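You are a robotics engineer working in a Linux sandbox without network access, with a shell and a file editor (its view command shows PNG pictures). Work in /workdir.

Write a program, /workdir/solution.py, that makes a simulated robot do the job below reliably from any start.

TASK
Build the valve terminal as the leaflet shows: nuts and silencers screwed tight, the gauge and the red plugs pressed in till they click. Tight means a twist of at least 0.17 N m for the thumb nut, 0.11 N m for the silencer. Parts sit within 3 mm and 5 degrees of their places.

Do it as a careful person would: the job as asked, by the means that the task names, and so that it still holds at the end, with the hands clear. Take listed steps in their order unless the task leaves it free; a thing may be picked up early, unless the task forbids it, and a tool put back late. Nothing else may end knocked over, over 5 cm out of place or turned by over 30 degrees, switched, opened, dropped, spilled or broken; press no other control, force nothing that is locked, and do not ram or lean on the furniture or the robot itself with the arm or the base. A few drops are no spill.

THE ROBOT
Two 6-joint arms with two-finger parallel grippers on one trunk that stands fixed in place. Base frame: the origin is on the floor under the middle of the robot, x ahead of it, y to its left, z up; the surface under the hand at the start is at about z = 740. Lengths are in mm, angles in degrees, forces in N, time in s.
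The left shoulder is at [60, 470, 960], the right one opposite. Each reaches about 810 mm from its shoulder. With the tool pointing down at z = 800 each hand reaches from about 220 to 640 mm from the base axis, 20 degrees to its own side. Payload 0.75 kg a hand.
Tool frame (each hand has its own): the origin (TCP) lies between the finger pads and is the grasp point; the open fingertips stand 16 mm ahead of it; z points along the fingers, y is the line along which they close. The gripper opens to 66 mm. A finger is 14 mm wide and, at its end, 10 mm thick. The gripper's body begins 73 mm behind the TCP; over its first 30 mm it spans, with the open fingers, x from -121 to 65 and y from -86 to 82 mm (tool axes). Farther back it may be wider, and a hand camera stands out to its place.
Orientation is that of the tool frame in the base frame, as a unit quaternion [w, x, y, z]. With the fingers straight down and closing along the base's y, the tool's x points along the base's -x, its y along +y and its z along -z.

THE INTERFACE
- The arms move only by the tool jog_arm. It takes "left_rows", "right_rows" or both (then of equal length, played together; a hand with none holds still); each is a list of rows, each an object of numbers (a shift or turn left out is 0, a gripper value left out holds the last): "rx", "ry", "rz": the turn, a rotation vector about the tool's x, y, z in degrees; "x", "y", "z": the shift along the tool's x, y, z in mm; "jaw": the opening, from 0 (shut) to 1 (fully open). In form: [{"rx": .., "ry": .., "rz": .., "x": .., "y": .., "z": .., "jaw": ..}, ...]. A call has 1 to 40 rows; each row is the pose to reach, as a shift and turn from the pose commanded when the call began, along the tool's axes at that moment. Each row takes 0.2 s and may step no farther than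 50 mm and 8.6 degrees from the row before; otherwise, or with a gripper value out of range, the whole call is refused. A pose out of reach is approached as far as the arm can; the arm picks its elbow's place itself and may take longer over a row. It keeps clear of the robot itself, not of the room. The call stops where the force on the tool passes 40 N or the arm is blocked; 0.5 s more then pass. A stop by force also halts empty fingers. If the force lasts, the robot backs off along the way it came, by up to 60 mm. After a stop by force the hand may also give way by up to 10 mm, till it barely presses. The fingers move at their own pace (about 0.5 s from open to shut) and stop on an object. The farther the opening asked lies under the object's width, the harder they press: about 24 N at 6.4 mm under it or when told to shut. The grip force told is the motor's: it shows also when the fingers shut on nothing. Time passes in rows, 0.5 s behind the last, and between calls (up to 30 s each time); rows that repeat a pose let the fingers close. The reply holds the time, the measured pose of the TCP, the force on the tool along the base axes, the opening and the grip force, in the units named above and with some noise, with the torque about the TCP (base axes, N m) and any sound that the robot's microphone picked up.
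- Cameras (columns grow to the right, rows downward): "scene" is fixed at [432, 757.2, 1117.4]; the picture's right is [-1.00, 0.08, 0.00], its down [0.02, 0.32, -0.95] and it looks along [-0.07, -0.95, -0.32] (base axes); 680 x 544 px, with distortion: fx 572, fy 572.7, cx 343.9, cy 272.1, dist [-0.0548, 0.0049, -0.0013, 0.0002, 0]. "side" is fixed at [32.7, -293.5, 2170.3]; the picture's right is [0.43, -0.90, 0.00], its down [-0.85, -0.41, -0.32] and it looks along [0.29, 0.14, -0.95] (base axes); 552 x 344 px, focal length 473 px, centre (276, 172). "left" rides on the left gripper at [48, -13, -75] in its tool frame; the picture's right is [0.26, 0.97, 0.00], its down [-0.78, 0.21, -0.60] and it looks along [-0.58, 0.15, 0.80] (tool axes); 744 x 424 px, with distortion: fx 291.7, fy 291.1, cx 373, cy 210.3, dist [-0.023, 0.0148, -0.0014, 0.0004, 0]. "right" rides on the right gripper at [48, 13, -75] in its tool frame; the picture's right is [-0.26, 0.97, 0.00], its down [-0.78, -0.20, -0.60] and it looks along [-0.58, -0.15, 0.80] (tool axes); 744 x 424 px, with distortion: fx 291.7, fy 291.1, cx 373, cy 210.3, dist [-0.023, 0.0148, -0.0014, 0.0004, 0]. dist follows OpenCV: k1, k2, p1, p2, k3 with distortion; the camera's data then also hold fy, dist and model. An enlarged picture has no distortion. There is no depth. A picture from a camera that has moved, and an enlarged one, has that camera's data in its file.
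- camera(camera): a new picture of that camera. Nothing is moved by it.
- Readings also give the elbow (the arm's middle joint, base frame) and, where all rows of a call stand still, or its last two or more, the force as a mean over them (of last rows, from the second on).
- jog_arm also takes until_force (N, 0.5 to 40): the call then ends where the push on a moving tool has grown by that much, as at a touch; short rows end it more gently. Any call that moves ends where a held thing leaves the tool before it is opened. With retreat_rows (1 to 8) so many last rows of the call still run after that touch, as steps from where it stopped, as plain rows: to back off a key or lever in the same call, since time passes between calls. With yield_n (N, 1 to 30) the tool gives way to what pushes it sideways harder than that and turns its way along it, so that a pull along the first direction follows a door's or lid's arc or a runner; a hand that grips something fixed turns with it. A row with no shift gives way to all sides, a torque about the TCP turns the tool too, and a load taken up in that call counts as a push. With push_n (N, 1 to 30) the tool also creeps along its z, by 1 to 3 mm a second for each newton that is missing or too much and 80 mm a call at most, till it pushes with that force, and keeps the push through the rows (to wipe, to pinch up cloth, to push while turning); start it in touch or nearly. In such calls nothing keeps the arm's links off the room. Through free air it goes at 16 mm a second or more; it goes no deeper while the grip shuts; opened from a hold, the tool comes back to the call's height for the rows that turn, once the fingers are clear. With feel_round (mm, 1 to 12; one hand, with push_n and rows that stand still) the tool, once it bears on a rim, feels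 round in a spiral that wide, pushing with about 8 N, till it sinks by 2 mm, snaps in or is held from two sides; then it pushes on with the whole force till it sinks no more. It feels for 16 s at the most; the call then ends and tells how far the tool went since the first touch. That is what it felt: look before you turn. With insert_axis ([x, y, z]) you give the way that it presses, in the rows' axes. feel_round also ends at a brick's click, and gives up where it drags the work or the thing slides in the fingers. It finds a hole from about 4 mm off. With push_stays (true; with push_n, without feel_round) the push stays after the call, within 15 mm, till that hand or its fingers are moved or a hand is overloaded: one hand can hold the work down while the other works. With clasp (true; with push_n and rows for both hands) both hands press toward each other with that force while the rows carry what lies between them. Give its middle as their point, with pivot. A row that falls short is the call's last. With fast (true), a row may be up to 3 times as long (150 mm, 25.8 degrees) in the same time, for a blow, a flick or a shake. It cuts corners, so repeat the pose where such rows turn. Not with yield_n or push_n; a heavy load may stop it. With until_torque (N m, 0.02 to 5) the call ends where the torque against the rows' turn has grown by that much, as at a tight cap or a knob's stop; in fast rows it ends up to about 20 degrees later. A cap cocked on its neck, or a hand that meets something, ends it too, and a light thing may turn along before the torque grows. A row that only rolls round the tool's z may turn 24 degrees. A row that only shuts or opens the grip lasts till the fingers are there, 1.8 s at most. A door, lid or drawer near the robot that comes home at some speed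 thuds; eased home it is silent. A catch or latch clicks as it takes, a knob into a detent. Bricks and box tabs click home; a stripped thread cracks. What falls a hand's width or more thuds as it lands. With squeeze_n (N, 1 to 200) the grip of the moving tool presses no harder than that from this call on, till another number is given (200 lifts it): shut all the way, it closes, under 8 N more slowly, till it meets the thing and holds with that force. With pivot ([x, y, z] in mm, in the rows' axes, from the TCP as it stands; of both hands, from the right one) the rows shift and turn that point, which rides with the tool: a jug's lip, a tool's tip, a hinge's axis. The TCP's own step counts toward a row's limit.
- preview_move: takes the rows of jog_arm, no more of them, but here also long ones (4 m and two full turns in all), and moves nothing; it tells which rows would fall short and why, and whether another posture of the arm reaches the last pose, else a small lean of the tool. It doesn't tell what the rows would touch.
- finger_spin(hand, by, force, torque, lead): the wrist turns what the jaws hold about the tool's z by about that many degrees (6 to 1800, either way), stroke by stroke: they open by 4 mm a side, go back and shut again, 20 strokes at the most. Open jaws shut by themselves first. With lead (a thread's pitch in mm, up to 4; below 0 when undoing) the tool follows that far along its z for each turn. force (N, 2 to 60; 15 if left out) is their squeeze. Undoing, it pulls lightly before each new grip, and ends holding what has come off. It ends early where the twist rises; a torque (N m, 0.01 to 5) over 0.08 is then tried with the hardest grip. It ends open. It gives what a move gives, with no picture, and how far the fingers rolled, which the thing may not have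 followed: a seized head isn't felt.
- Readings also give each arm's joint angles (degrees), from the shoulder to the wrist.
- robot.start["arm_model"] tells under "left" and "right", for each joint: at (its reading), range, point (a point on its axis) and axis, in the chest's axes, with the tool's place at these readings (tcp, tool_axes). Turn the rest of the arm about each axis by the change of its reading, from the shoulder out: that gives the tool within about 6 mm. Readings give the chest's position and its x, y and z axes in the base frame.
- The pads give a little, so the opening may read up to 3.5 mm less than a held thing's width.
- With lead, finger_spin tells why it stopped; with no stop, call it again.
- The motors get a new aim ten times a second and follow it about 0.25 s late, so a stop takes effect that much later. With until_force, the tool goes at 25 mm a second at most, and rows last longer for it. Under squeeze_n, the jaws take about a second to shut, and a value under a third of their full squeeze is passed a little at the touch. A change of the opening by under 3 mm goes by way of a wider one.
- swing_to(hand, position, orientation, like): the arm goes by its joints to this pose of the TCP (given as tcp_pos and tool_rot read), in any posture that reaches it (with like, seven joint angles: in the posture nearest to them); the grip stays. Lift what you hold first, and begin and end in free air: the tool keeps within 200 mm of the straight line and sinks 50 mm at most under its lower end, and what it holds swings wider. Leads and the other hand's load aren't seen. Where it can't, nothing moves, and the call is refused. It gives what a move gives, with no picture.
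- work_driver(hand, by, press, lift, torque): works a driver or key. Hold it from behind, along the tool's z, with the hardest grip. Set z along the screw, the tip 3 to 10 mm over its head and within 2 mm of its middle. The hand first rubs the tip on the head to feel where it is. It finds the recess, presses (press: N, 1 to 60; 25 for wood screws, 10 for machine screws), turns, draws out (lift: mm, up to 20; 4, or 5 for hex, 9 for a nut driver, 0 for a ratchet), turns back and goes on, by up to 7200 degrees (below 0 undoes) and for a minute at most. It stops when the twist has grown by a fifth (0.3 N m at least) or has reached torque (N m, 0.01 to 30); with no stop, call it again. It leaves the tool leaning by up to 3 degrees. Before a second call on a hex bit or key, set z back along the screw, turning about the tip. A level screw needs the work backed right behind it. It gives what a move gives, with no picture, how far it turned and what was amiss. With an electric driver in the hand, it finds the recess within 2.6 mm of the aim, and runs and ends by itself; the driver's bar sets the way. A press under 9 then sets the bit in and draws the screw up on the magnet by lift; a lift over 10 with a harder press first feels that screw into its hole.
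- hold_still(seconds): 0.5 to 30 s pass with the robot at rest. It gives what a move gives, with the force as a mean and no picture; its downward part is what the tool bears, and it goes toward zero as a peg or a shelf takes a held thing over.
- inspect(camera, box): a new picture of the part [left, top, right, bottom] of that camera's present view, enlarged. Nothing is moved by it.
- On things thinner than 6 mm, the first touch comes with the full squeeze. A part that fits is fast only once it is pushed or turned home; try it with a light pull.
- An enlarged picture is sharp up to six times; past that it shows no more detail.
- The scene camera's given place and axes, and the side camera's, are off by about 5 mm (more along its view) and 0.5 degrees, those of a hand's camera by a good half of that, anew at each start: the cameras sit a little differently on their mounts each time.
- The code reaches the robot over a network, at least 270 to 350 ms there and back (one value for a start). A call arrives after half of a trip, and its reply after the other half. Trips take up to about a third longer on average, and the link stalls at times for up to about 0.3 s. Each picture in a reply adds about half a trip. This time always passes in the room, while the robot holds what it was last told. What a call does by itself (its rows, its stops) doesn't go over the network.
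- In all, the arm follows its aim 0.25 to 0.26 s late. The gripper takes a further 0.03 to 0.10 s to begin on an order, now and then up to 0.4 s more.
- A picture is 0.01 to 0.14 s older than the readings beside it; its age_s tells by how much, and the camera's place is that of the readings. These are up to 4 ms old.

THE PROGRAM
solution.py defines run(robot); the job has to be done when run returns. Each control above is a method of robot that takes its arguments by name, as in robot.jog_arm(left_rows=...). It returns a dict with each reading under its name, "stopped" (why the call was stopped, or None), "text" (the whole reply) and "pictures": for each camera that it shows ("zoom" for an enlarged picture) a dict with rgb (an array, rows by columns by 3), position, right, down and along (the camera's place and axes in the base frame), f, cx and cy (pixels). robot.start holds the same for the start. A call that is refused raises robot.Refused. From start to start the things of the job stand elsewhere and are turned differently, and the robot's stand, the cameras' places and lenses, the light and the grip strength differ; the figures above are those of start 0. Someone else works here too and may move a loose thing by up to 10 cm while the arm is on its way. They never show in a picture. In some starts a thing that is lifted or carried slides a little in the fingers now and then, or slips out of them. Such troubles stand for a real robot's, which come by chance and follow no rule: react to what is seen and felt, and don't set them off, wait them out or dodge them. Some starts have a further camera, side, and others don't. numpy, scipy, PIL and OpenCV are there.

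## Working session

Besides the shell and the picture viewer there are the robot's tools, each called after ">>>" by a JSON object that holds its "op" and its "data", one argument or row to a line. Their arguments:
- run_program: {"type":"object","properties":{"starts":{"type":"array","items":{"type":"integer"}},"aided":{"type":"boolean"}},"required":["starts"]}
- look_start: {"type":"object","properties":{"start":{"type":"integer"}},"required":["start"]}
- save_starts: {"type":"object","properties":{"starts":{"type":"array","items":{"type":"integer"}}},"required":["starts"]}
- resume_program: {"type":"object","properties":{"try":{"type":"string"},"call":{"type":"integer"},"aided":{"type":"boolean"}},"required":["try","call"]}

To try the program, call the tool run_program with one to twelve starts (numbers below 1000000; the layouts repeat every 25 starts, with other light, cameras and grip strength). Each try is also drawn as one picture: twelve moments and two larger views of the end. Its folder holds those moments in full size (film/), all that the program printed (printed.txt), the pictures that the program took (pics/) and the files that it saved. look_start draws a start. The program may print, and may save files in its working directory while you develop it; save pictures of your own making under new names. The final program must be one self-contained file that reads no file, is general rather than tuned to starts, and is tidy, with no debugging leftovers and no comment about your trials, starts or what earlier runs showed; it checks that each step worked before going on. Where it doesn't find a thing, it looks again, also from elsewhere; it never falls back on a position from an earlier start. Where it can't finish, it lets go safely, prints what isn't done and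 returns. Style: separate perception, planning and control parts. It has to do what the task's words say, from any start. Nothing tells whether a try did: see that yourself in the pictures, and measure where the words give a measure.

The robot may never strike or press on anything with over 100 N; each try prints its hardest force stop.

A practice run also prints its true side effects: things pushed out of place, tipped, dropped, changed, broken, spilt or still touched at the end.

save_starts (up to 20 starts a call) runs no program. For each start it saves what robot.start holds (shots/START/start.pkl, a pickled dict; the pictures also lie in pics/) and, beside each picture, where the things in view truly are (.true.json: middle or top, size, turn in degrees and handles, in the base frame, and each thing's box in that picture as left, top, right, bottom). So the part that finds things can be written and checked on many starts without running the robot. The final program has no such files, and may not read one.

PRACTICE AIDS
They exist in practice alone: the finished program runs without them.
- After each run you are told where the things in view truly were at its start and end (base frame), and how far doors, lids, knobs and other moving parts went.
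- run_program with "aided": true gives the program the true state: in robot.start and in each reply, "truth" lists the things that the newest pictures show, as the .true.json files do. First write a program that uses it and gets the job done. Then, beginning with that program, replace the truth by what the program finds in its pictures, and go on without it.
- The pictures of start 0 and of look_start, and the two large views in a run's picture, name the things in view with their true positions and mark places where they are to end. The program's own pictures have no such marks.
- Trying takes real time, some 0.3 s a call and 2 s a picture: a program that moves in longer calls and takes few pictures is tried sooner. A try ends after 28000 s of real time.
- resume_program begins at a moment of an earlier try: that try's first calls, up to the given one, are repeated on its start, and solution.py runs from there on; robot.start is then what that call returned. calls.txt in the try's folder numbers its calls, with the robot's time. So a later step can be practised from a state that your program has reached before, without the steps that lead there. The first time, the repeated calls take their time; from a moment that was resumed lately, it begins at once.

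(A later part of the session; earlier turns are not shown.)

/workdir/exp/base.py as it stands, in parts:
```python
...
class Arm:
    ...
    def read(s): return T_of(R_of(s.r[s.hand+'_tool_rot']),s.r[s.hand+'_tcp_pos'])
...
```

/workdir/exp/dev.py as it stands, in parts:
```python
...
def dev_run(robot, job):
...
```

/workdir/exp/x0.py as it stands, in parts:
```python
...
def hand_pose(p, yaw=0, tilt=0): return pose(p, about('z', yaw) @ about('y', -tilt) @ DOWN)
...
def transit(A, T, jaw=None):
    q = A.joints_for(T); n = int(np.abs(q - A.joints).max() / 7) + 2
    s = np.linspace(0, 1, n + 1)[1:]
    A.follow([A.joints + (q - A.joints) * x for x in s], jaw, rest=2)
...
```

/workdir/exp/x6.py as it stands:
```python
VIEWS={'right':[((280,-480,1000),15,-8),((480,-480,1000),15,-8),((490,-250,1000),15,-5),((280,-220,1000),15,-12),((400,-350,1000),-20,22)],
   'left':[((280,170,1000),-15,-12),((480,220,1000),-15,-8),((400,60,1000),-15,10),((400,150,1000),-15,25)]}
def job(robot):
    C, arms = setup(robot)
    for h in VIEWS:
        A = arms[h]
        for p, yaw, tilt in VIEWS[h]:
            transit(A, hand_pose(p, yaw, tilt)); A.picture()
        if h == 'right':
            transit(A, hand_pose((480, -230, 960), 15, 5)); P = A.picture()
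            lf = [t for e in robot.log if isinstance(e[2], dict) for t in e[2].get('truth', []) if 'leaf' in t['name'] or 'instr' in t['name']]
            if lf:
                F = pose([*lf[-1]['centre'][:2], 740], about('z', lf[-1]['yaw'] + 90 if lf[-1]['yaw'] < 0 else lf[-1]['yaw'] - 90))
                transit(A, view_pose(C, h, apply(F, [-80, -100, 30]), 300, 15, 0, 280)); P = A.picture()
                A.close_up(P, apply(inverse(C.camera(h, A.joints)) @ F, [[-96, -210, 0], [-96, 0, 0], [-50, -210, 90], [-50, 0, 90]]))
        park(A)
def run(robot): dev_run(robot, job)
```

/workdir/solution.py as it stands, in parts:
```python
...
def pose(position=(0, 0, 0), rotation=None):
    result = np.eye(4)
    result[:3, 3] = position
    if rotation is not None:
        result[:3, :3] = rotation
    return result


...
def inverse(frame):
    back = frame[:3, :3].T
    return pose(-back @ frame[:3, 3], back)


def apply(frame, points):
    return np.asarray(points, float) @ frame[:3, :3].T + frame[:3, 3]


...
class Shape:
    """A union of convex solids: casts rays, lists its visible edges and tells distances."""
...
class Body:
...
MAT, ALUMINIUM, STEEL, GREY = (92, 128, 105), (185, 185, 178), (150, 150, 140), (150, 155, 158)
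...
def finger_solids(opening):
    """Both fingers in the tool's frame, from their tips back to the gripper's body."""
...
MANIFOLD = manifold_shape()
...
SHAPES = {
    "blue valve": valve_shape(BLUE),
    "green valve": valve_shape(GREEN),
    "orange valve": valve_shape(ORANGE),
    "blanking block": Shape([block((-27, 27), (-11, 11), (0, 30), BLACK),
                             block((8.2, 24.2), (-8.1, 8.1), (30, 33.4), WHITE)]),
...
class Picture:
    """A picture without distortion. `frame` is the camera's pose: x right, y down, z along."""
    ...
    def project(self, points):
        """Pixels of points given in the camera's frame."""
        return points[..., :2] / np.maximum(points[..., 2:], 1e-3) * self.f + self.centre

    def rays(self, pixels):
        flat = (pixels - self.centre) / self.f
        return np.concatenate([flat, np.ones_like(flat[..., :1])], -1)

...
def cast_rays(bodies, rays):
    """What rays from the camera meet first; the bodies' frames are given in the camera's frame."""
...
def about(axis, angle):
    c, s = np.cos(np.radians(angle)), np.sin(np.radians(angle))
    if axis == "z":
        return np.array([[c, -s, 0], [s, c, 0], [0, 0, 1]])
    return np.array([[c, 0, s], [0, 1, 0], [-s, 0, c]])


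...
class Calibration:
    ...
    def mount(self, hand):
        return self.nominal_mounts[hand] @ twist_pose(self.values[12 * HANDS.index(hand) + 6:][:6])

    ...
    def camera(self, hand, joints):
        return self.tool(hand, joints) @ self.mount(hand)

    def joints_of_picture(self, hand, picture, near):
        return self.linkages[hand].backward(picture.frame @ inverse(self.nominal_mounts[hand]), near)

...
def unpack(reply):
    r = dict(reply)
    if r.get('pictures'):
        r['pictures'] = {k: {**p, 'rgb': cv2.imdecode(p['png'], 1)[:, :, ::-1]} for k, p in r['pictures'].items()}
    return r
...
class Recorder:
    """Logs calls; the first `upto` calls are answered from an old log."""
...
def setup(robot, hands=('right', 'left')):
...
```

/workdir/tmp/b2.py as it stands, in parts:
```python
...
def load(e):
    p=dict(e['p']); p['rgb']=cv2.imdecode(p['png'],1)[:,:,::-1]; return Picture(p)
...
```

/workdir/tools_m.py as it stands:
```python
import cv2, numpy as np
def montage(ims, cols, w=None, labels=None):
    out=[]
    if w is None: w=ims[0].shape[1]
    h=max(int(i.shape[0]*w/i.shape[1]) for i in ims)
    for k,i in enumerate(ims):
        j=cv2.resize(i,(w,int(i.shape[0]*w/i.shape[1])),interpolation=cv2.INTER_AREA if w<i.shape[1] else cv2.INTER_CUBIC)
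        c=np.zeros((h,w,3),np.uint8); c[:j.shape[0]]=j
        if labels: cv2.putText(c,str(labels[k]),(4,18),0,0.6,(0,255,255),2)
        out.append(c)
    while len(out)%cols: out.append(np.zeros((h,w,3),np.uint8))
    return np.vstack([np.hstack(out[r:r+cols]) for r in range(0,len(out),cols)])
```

View /workdir/tmp/a.png

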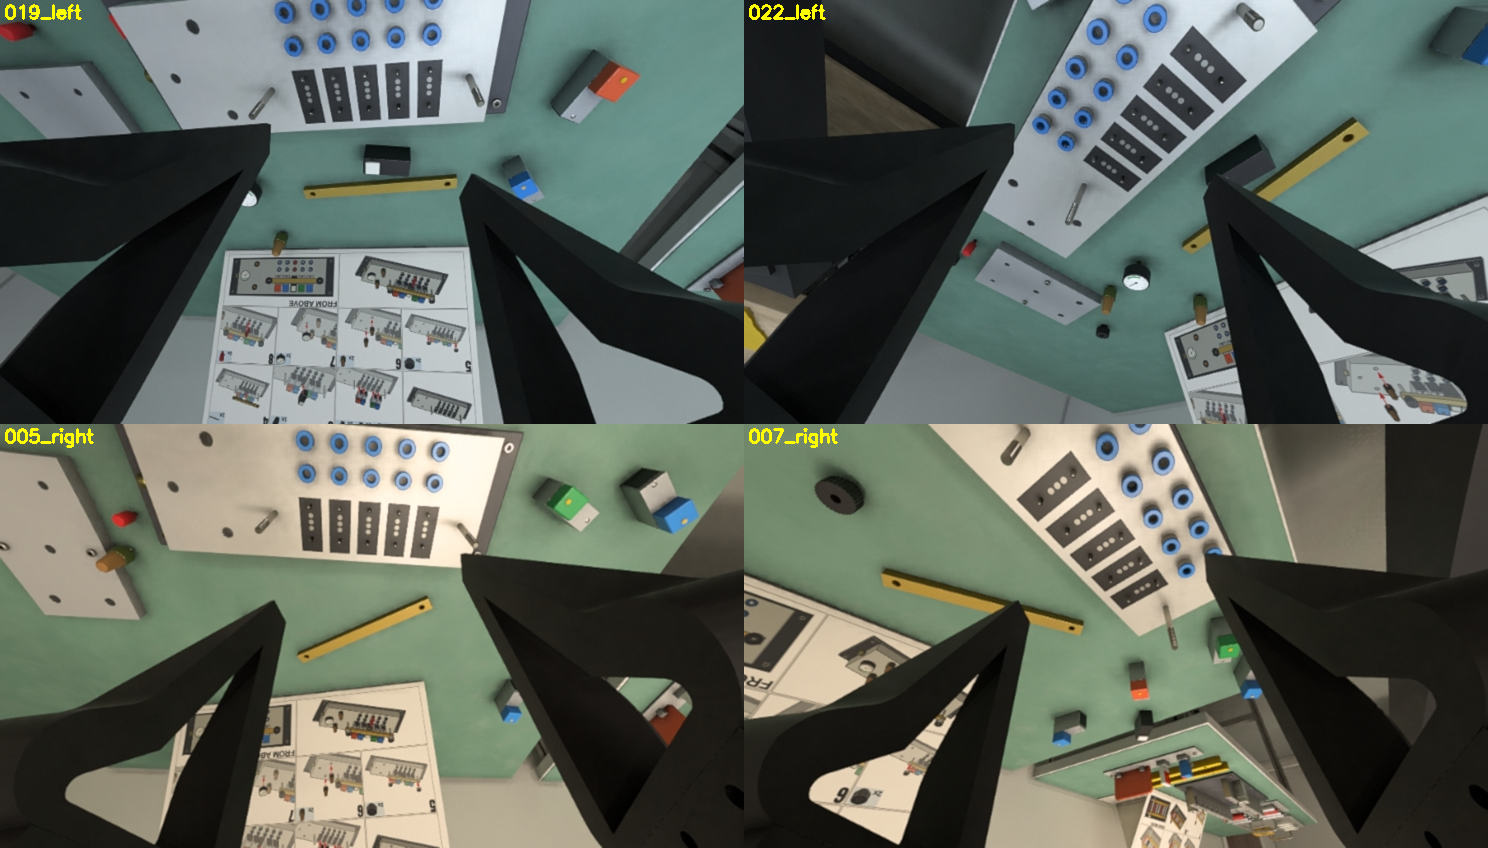

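```bash
cd /workdir && cat > exp/data.py <<'EOF'
# offline helpers: survey logs with truth
def load_log(run): return pickle.load(open(f'/workdir/runs/{run}/log.pkl','rb'))
ORDER=['blue valve','green valve','blanking block','blue valve','orange valve']
def truth_things(L):
    out={}
    for e in L:
        if isinstance(e[2],dict):
            for t in e[2].get('truth',[]): out[(t['name'],tuple(t['centre']))]=t
    return list(out.values())
EOF
cat > tmp/col.py <<'EOF'
exec(open('solution.py').read().split('VIEWS=')[0]); exec(open('exp/data.py').read())
NAMES={'clamp bar':'clamp bar','thumb nut':'thumb nut','silencer':'silencer','blanking plug':'red plug','pressure gauge':'gauge'}
def balance(rgb):
    c=rgb[::4,::4].reshape(-1,3).astype(float)
    m=c[(c[:,1]>1.1*c[:,0])&(c[:,1]>0.97*c[:,2])&(c[:,1]>65)]
    return np.median(m,0)
stats={}; tops=[]
for n in (25,26,27,28,29,30,32,33,34,36):
    L=load_log(f'017_start{n}'); rec=Recorder(None,L,10**6); C,arms=setup(rec)
    th=L[0][2]['truth']; bodies=[]
    for i,t in enumerate(th[:13]):
        name=ORDER[i] if i<5 else NAMES.get(t['name'])
        if name and t['tilt']<5: bodies.append((name,Body(SHAPES[name],pose([*t['centre'][:2],740],about('z',t['yaw']+90)))))
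    bodies.append(('manifold',Body(MANIFOLD,C.manifold))); mats=[]
    g=np.stack(np.meshgrid(np.arange(1100,150,-2.),np.arange(450,-800,-2.),indexing='ij'),-1); top=[]
    for k,e in enumerate(L):
        if e[0]=='camera' and k>24:
            h=e[1]['camera']; P=Picture(unpack(e[2])['pictures'][h]); cam=C.camera(h,C.joints_of_picture(h,P,np.zeros(6))); mat=balance(P.rgb); mats.append(mat)
            rgb=P.rgb*np.array(MAT)/mat
            u=np.stack(np.meshgrid(np.arange(0,744,2),np.arange(0,424,2)),-1).reshape(-1,2)
            t0=time.time(); H=cast_rays([Body(b.shape,inverse(cam)@b.frame) for _,b in bodies]+[Body(Shape(finger_solids(62)),inverse(C.mount(h)))],P.rays(u.astype(float))); dt=time.time()-t0
            lab=(H.body*1000+H.solid*2+(H.normal@cam[2,:3]>0.7)).reshape(212,372).astype(np.float32); k3=np.ones((3,3),np.uint8)
            ok=((cv2.erode(lab,k3)==cv2.dilate(lab,k3)).ravel())&(H.body>=0)&(H.body<len(bodies))
            for i in np.nonzero(ok)[0][::2]:
                stats.setdefault((bodies[H.body[i]][0],tuple(H.colour[i].astype(int).tolist()),int(lab.ravel()[i])%2),[]).append(rgb[u[i,1],u[i,0]])
            px=P.project(apply(inverse(cam),np.dstack([g,np.full(g.shape[:2],740.)]))).astype(np.float32)
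            fm=(H.body==len(bodies)).reshape(212,372); fm=cv2.resize(cv2.dilate(fm.astype(np.uint8),k3),(744,424))
            w=cv2.remap(np.dstack([rgb,1-fm]).astype(np.float32),px,None,1); w[w[...,3]<0.99]=np.nan; top.append(w[...,:3])
    print(n,np.round(mats[0]),np.round(mats[3]),np.round(mats[-1]),round(dt,2))
    if len(tops)<6: tops.append(np.nan_to_num(np.nanmedian(top,0))[...,::-1].clip(0,255).astype(np.uint8))
for k in sorted(stats):
    v=np.array(stats[k]); s=v.sum(1,keepdims=True)/3
    if len(v)>20: print(k,len(v),'med',np.round(np.median(v,0)),'bright',np.round(np.percentile(s,[5,95])),'chroma sd',np.round((v/s).std(0),2))
from tools_m import montage
cv2.imwrite('tmp/a.png',montage(tops,3,625,['']*6))
EOF
./py tmp/col.py 2>&1 | grep -v -i warn
```

```text
  if len(tops)<6: tops.append(np.nan_to_num(np.nanmedian(top,0))[...,::-1].clip(0,255).astype(np.uint8))
  if len(v)>20: print(k,len(v),'med',np.round(np.median(v,0)),'bright',np.round(np.percentile(s,[5,95])),'chroma sd',np.round((v/s).std(0),2))
25 [120. 149. 131.] [123. 153. 136.] [130. 165. 145.] 0.32
26 [104. 141. 129.] [106. 145. 132.] [126. 166. 148.] 0.42
27 [ 79. 100.  87.] [ 87. 111.  96.] [ 90. 119. 106.] 0.37
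28 [ 76. 103.  94.] [ 87. 119. 108.] [ 92. 128. 116.] 0.31
29 [ 86. 119. 111.] [ 93. 128. 120.] [ 99. 140. 129.] 0.39
30 [104. 124.  97.] [118. 142. 112.] [140. 175. 144.] 0.3
32 [ 85. 114. 103.] [ 84. 114. 103.] [115. 149. 135.] 0.52
33 [102. 129. 111.] [110. 140. 120.] [118. 149. 130.] 0.36
34 [ 97. 123. 108.] [102. 131. 114.] [113. 144. 122.] 0.33
36 [ 91. 116.  99.] [ 85. 110.  94.] [ 95. 121. 104.] 0.32
('blanking block', (42, 42, 42), 0) 1831 med [19. 26. 21.] bright [15. 63.] chroma sd [0.06 0.07 0.04]
('blanking block', (42, 42, 42), 1) 1476 med [54. 59. 55.] bright [43. 80.] chroma sd [0.03 0.03 0.02]
('blanking block', (215, 215, 205), 1) 370 med [200. 219. 197.] bright [ 77. 231.] chroma sd [0.03 0.03 0.02]
('blue valve', (42, 42, 42), 0) 93 med [21. 29. 24.] bright [18. 80.] chroma sd [0.04 0.04 0.02]
('blue valve', (55, 115, 195), 0) 403 med [30. 70. 99.] bright [ 56. 115.] chroma sd [0.11 0.03 0.12]
('blue valve', (55, 115, 195), 1) 1424 med [ 65. 133. 184.] bright [107. 159.] chroma sd [0.15 0.03 0.17]
('blue valve', (150, 155, 158), 0) 1743 med [58. 74. 64.] bright [48. 95.] chroma sd [0.03 0.02 0.03]
('blue valve', (150, 155, 158), 1) 1994 med [148. 164. 154.] bright [ 95. 196.] chroma sd [0.04 0.02 0.04]
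('clamp bar', (165, 135, 55), 0) 245 med [54. 55. 21.] bright [ 37. 121.] chroma sd [0.13 0.05 0.16]
('clamp bar', (165, 135, 55), 1) 4768 med [152. 143.  70.] bright [ 96. 157.] chroma sd [0.08 0.02 0.09]
('gauge', (42, 42, 42), 0) 634 med [26. 31. 27.] bright [ 21. 188.] chroma sd [0.06 0.06 0.04]
('gauge', (215, 215, 205), 1) 2809 med [205. 222. 203.] bright [ 93. 253.] chroma sd [0.04 0.05 0.02]
('green valve', (42, 42, 42), 0) 215 med [22. 30. 25.] bright [16. 65.] chroma sd [0.04 0.04 0.02]
('green valve', (55, 155, 75), 0) 256 med [30. 82. 45.] bright [37. 85.] chroma sd [0.13 0.17 0.05]
('green valve', (55, 155, 75), 1) 995 med [ 76. 157.  92.] bright [ 80. 149.] chroma sd [0.12 0.12 0.07]
('green valve', (150, 155, 158), 0) 1667 med [58. 73. 63.] bright [43. 83.] chroma sd [0.02 0.03 0.01]
('green valve', (150, 155, 158), 1) 1735 med [160. 178. 164.] bright [ 97. 212.] chroma sd [0.04 0.06 0.02]
('manifold', (62, 62, 62), 1) 21511 med [65. 72. 68.] bright [ 41. 104.] chroma sd [0.03 0.03 0.03]
('manifold', (85, 85, 80), 1) 113 med [71. 75. 68.] bright [ 39. 129.] chroma sd [0.02 0.01 0.02]
('manifold', (150, 150, 140), 0) 222 med [101. 107.  91.] bright [ 61. 165.] chroma sd [0.02 0.01 0.02]
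('manifold', (185, 185, 178), 0) 2148 med [65. 74. 65.] bright [42. 91.] chroma sd [0.03 0.03 0.05]
('manifold', (185, 185, 178), 1) 44993 med [191. 206. 188.] bright [143. 262.] chroma sd [0.01 0.01 0.01]
('orange valve', (42, 42, 42), 0) 28 med [22. 31. 25.] bright [21. 50.] chroma sd [0.04 0.03 0.02]
('orange valve', (150, 155, 158), 0) 1147 med [62. 77. 66.] bright [49. 91.] chroma sd [0.1  0.05 0.06]
('orange valve', (150, 155, 158), 1) 977 med [157. 175. 162.] bright [ 93. 202.] chroma sd [0.05 0.03 0.03]
('orange valve', (215, 85, 45), 0) 270 med [101.  58.  37.] bright [ 54. 138.] chroma sd [0.24 0.08 0.16]
('orange valve', (215, 85, 45), 1) 754 med [192. 106.  71.] bright [ 84. 164.] chroma sd [0.2  0.08 0.13]
('red plug', (195, 40, 42), 0) 309 med [95. 33. 29.] bright [39. 98.] chroma sd [0.39 0.22 0.17]
('red plug', (195, 40, 42), 1) 119 med [172.  57.  55.] bright [ 76. 123.] chroma sd [0.32 0.19 0.14]
('silencer', (85, 100, 40), 0) 343 med [41. 54. 27.] bright [34. 96.] chroma sd [0.08 0.07 0.11]
('silencer', (160, 110, 55), 0) 961 med [86. 72. 38.] bright [ 53. 113.] chroma sd [0.13 0.02 0.11]
('silencer', (160, 110, 55), 1) 167 med [127. 109.  62.] bright [ 83. 132.] chroma sd [0.19 0.04 0.15]
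('thumb nut', (8, 8, 8), 1) 36 med [41. 43. 40.] bright [ 1. 85.] chroma sd [nan nan nan]
('thumb nut', (42, 42, 42), 0) 545 med [19. 24. 20.] bright [13. 71.] chroma sd [nan nan nan]
('thumb nut', (42, 42, 42), 1) 2026 med [62. 67. 63.] bright [ 38. 103.] chroma sd [nan nan nan]
```

View /workdir/tmp/a.png

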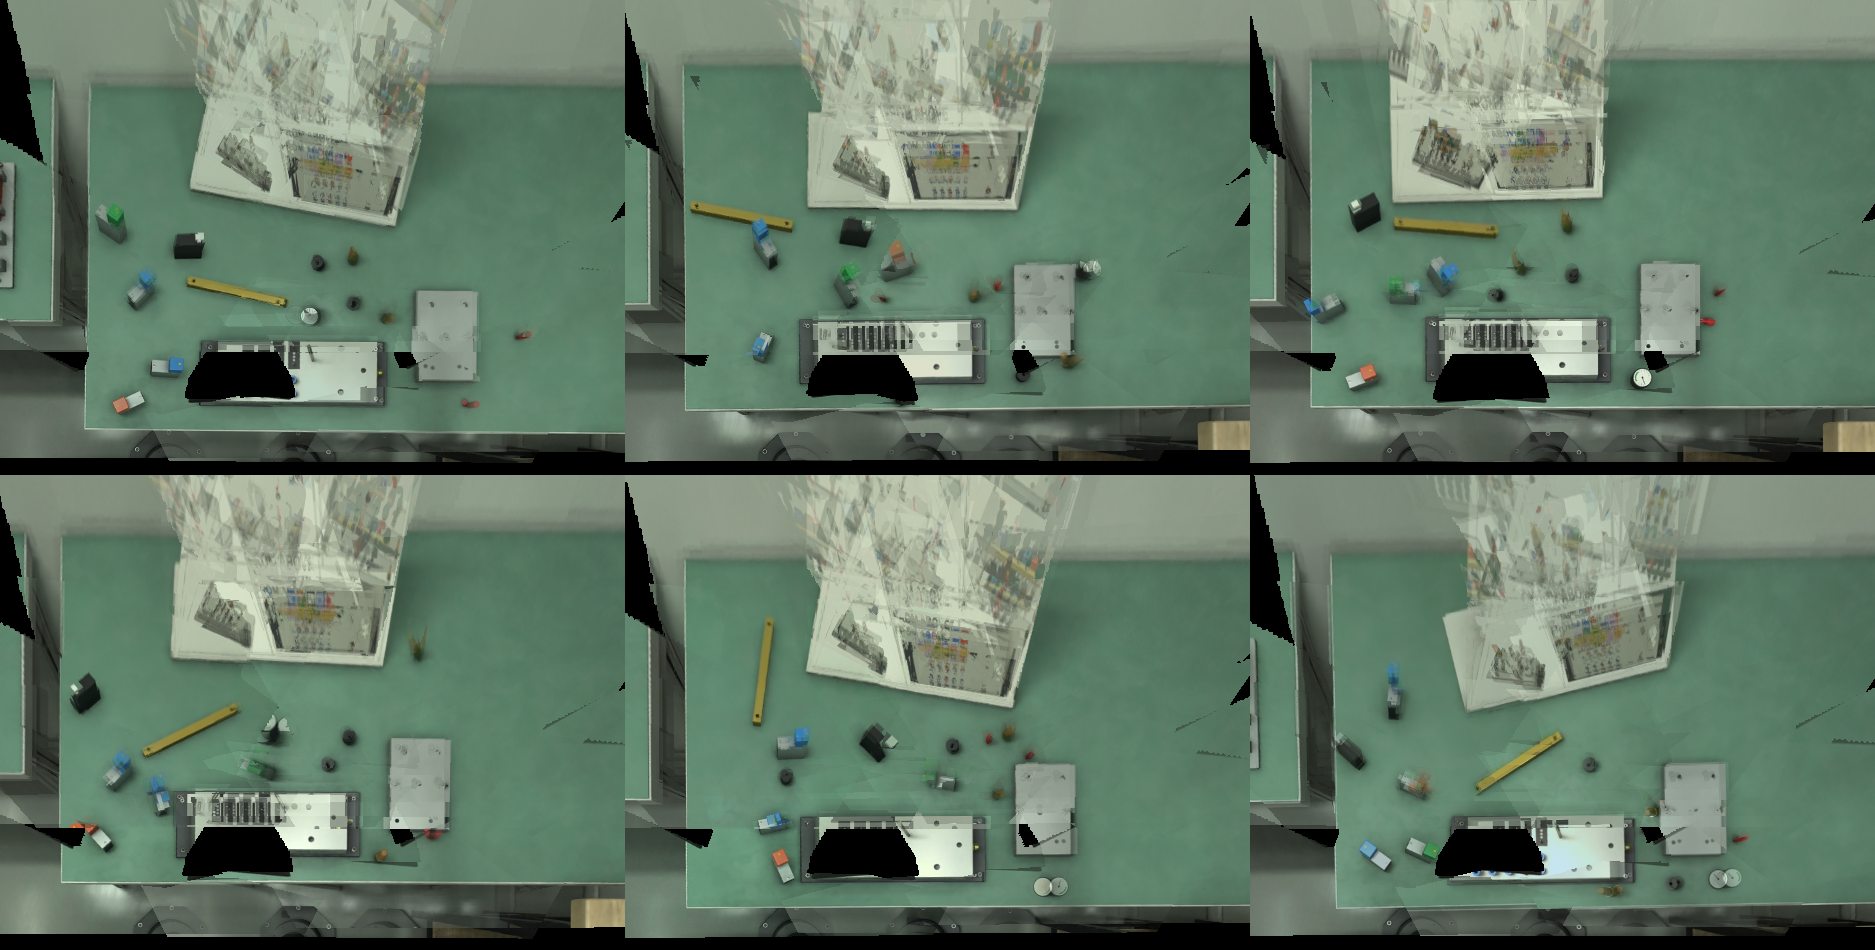

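```bash
cd /workdir && cat > exp/x7.py <<'EOF'
def job(robot):
    C, arms = setup(robot, ('left',))
    A = arms['left']
    for yaw in (-4, -94, 86):
        transit(A, hand_pose([400, 300, 900], yaw), 40)
        S = Picture(robot.camera(camera='scene')['pictures']['scene']); T = A.tool
        px = S.project(apply(inverse(S.frame), apply(T, [0, 0, -90])))
        P = Picture(robot.inspect(camera='scene', box=[int(px[0] - 210), int(px[1] - 168), int(px[0] + 210), int(px[1] + 168)])['pictures']['zoom'])
        im = P.rgb[:, :, ::-1].copy(); im = (255 * (im / 255) ** 0.6).astype(np.uint8); k = 0 if yaw == -4 else 1
        def line(a, b, col):
            q = P.project(apply(inverse(P.frame) @ T, [a, b])).astype(int); cv2.line(im, tuple(q[0].tolist()), tuple(q[1].tolist()), col, 1)
        e = np.eye(3)[k]
        for u in range(-140, 141, 20): line(u * e + [0, 0, 20], u * e + [0, 0, -200], (0, 0, 255) if u == 0 else (0, 200, 200))
        for z in range(-200, 21, 20): line(-140 * e + [0, 0, z], 140 * e + [0, 0, z], (0, 0, 255) if z % 100 == 0 else (0, 200, 200))
        cv2.imwrite('hand%d.png' % yaw, im)
def run(robot): dev_run(robot, job)
EOF
./mk exp/x0.py exp/x7.py; ./py - <<'EOF'
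import pickle,numpy as np
LAY=pickle.load(open('/workdir/tmp/lay.pkl','rb'))
r=[]
for n in LAY:
    for t in LAY[n]:
        if t['name'] in('leaflet','light sensor','reflector','side guide'): continue
        x,y,_=t['centre']; d=min(np.hypot(x-60,y-470),np.hypot(x-60,y+470))
        if d>672: r.append((round(d),n,t['name'],x,y,t['yaw']))
for a in sorted(r)[::-1]: print(a)
EOF
```

```text
(740, 14, 'solenoid valve', 737.0, 171.0, 58.0)
(728, 1, 'blanking block', 625.0, -11.0, 170.0)
(716, 14, 'solenoid valve', 622.0, 26.0, 113.0)
(712, 11, 'solenoid valve', 723.0, 211.0, 165.0)
(709, 2, 'clamp bar', 639.0, 60.0, -95.0)
(707, 23, 'clamp bar', 604.0, -19.0, -98.0)
(705, 4, 'clamp bar', 699.0, 171.0, 172.0)
(700, 17, 'clamp bar', 627.0, -59.0, -96.0)
(697, 13, 'clamp bar', 600.0, -30.0, 85.0)
(692, 6, 'clamp bar', 576.0, 9.0, -99.0)
(691, 24, 'blanking block', 684.0, 173.0, -43.0)
(690, 20, 'clamp bar', 573.0, -8.0, 79.0)
(688, 10, 'solenoid valve', 704.0, 229.0, 60.0)
(686, 16, 'solenoid valve', 613.0, 64.0, 97.0)
(678, 19, 'silencer', 727.0, -349.0, -117.0)
(676, 3, 'silencer', 731.0, -384.0, 124.0)
(675, 15, 'clamp bar', 608.0, 76.0, 79.0)
(672, 12, 'clamp bar', 570.0, 32.0, -89.0)
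```

>>> {"op": "run_program", "data": {
  "starts": [0]
}}

```text
start 0: the program ran to its end; ended at 52 s after 22 calls; force stops 0; side effects: none; picture: runs/018_start0/film.png
truly, at the start (base frame, mm): solenoid valve middle [500.0, 168.0, 763.0], turned -135.0 degrees; solenoid valve middle [631.0, 228.0, 763.0], turned 145.0 degrees; blanking block middle [592.0, 78.0, 757.0], turned -179.0 degrees; solenoid valve middle [353.0, 120.0, 763.0], turned 177.0 degrees; solenoid valve middle [286.0, 188.0, 763.0], turned 26.0 degrees; clamp bar middle [512.0, -22.0, 745.0], turned -102.0 degrees; thumb nut middle [567.0, -186.0, 749.0], turned -127.0 degrees; silencer middle [462.0, -319.0, 762.0], turned -109.0 degrees; blanking plug middle [425.0, -581.0, 754.0], turned -32.0 degrees; thumb nut middle [491.0, -255.0, 749.0], turned -67.0 degrees; silencer middle [576.0, -253.0, 762.0], turned -167.0 degrees; blanking plug middle [290.0, -478.0, 754.0], turned -148.0 degrees; pressure gauge middle [464.0, -177.0, 757.0], turned 143.0 degrees
truly, at the end (base frame, mm): solenoid valve middle [500.0, 168.0, 763.0], turned -135.0 degrees; solenoid valve middle [631.0, 228.0, 763.0], turned 145.0 degrees; blanking block middle [592.0, 78.0, 757.0], turned -179.0 degrees; solenoid valve middle [353.0, 120.0, 763.0], turned 177.0 degrees; solenoid valve middle [286.0, 188.0, 763.0], turned 26.0 degrees; clamp bar middle [512.0, -22.0, 745.0], turned -102.0 degrees; thumb nut middle [567.0, -186.0, 749.0], turned -127.0 degrees; silencer middle [462.0, -319.0, 762.0], turned -109.0 degrees; blanking plug middle [425.0, -581.0, 754.0], turned -32.0 degrees; thumb nut middle [491.0, -255.0, 749.0], turned -67.0 degrees; silencer middle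 [576.0, -253.0, 762.0], turned -167.0 degrees; blanking plug middle [290.0, -478.0, 754.0], turned -148.0 degrees; pressure gauge middle [464.0, -177.0, 757.0], turned 143.0 degrees; light sensor middle [554.0, 452.0, 770.0], turned -90.0 degrees; reflector middle [609.0, 452.0, 773.0], turned -90.0 degrees; end stop middle [697.0, 452.0, 776.0], turned -90.0 degrees
```

```bash
cd /workdir && ./mont 2 900 runs/018_start0/hand-4.png runs/018_start0/hand-94.png
```

```text
(no output)
```

View /workdir/tmp/a.png

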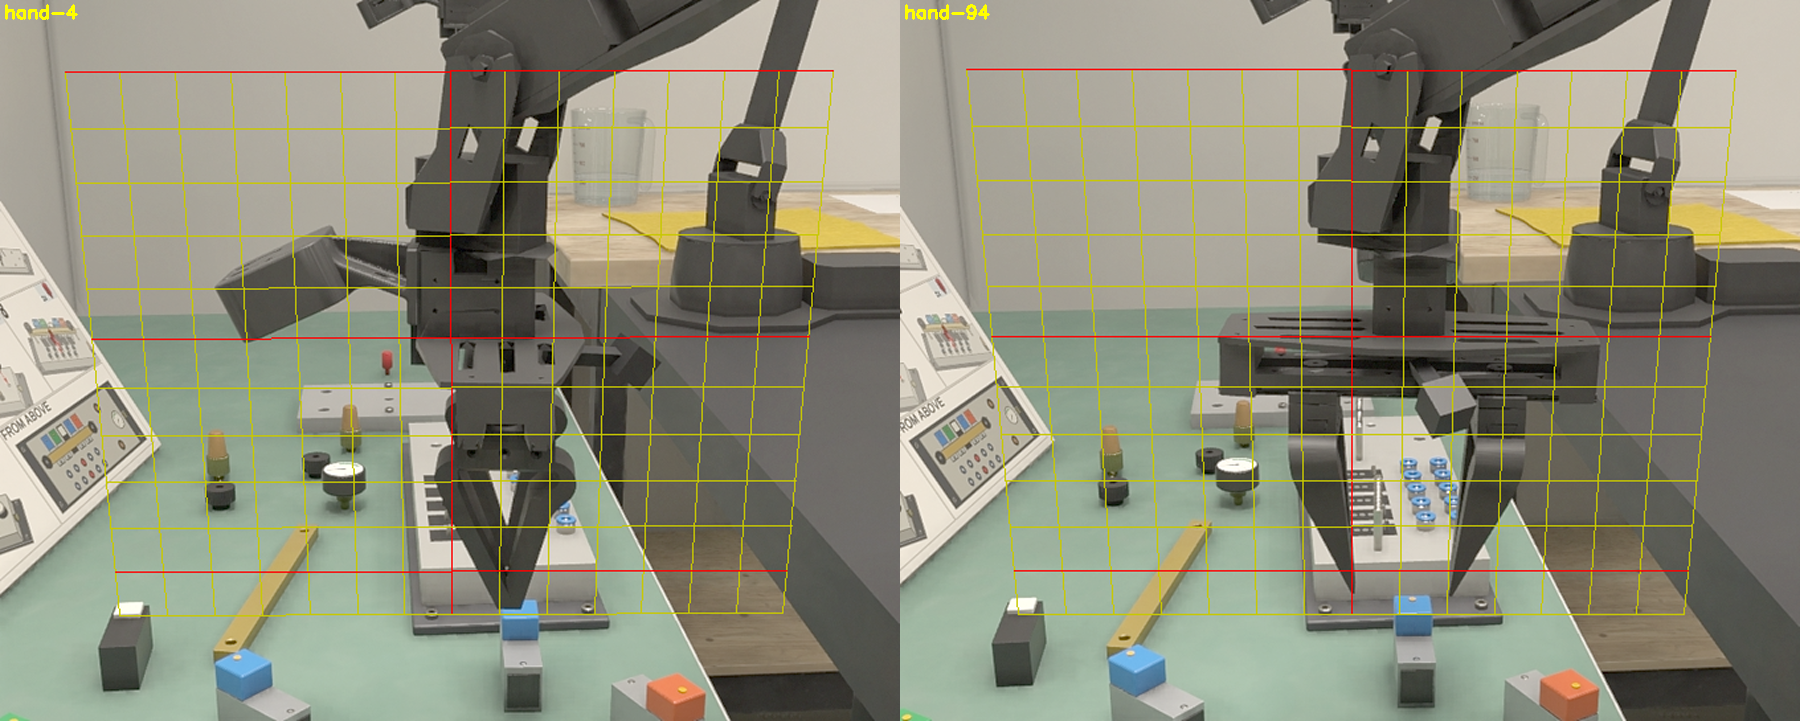

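```bash
cd /workdir
./mk exp/x0.py exp/x6.py; ./py - <<'EOF'
import pickle,numpy as np
LAY=pickle.load(open('/workdir/tmp/lay.pkl','rb'))
for n in LAY:
    for t in LAY[n]:
        if t['tilt']>2: print(n,t)
EOF
```

```text
2 {'name': 'blanking plug', 'centre': [456.0, -462.0, 746.0], 'size': [12.0, 12.0, 27.0], 'yaw': -10.0, 'tilt': 90, 'foot_top_z': [737.0, 755.0]}
8 {'name': 'silencer', 'centre': [455.0, -319.0, 750.0], 'size': [20.0, 20.0, 45.0], 'yaw': -86.0, 'tilt': 90, 'foot_top_z': [736.0, 764.0], 'box': [39, 52, 75, 97]}
10 {'name': 'blanking plug', 'centre': [360.0, -257.0, 754.0], 'size': [12.0, 12.0, 27.0], 'yaw': 95.0, 'tilt': 90, 'foot_top_z': [745.0, 763.0], 'box': [50, 0, 70, 33]}
11 {'name': 'thumb nut', 'centre': [327.0, -172.0, 750.0], 'size': [25.0, 25.0, 19.0], 'yaw': -112.0, 'tilt': 4, 'foot_top_z': [739.0, 761.0]}
12 {'name': 'pressure gauge', 'centre': [491.0, -319.0, 758.0], 'size': [36.0, 36.0, 35.0], 'yaw': 89.0, 'tilt': 90, 'foot_top_z': [736.0, 779.0]}
13 {'name': 'blanking plug', 'centre': [494.0, -171.0, 746.0], 'size': [12.0, 12.0, 27.0], 'yaw': 105.0, 'tilt': 90, 'foot_top_z': [737.0, 755.0], 'box': [170, 131, 180, 138]}
16 {'name': 'silencer', 'centre': [615.0, -413.0, 750.0], 'size': [20.0, 20.0, 45.0], 'yaw': -86.0, 'tilt': 90, 'foot_top_z': [738.0, 762.0]}
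```

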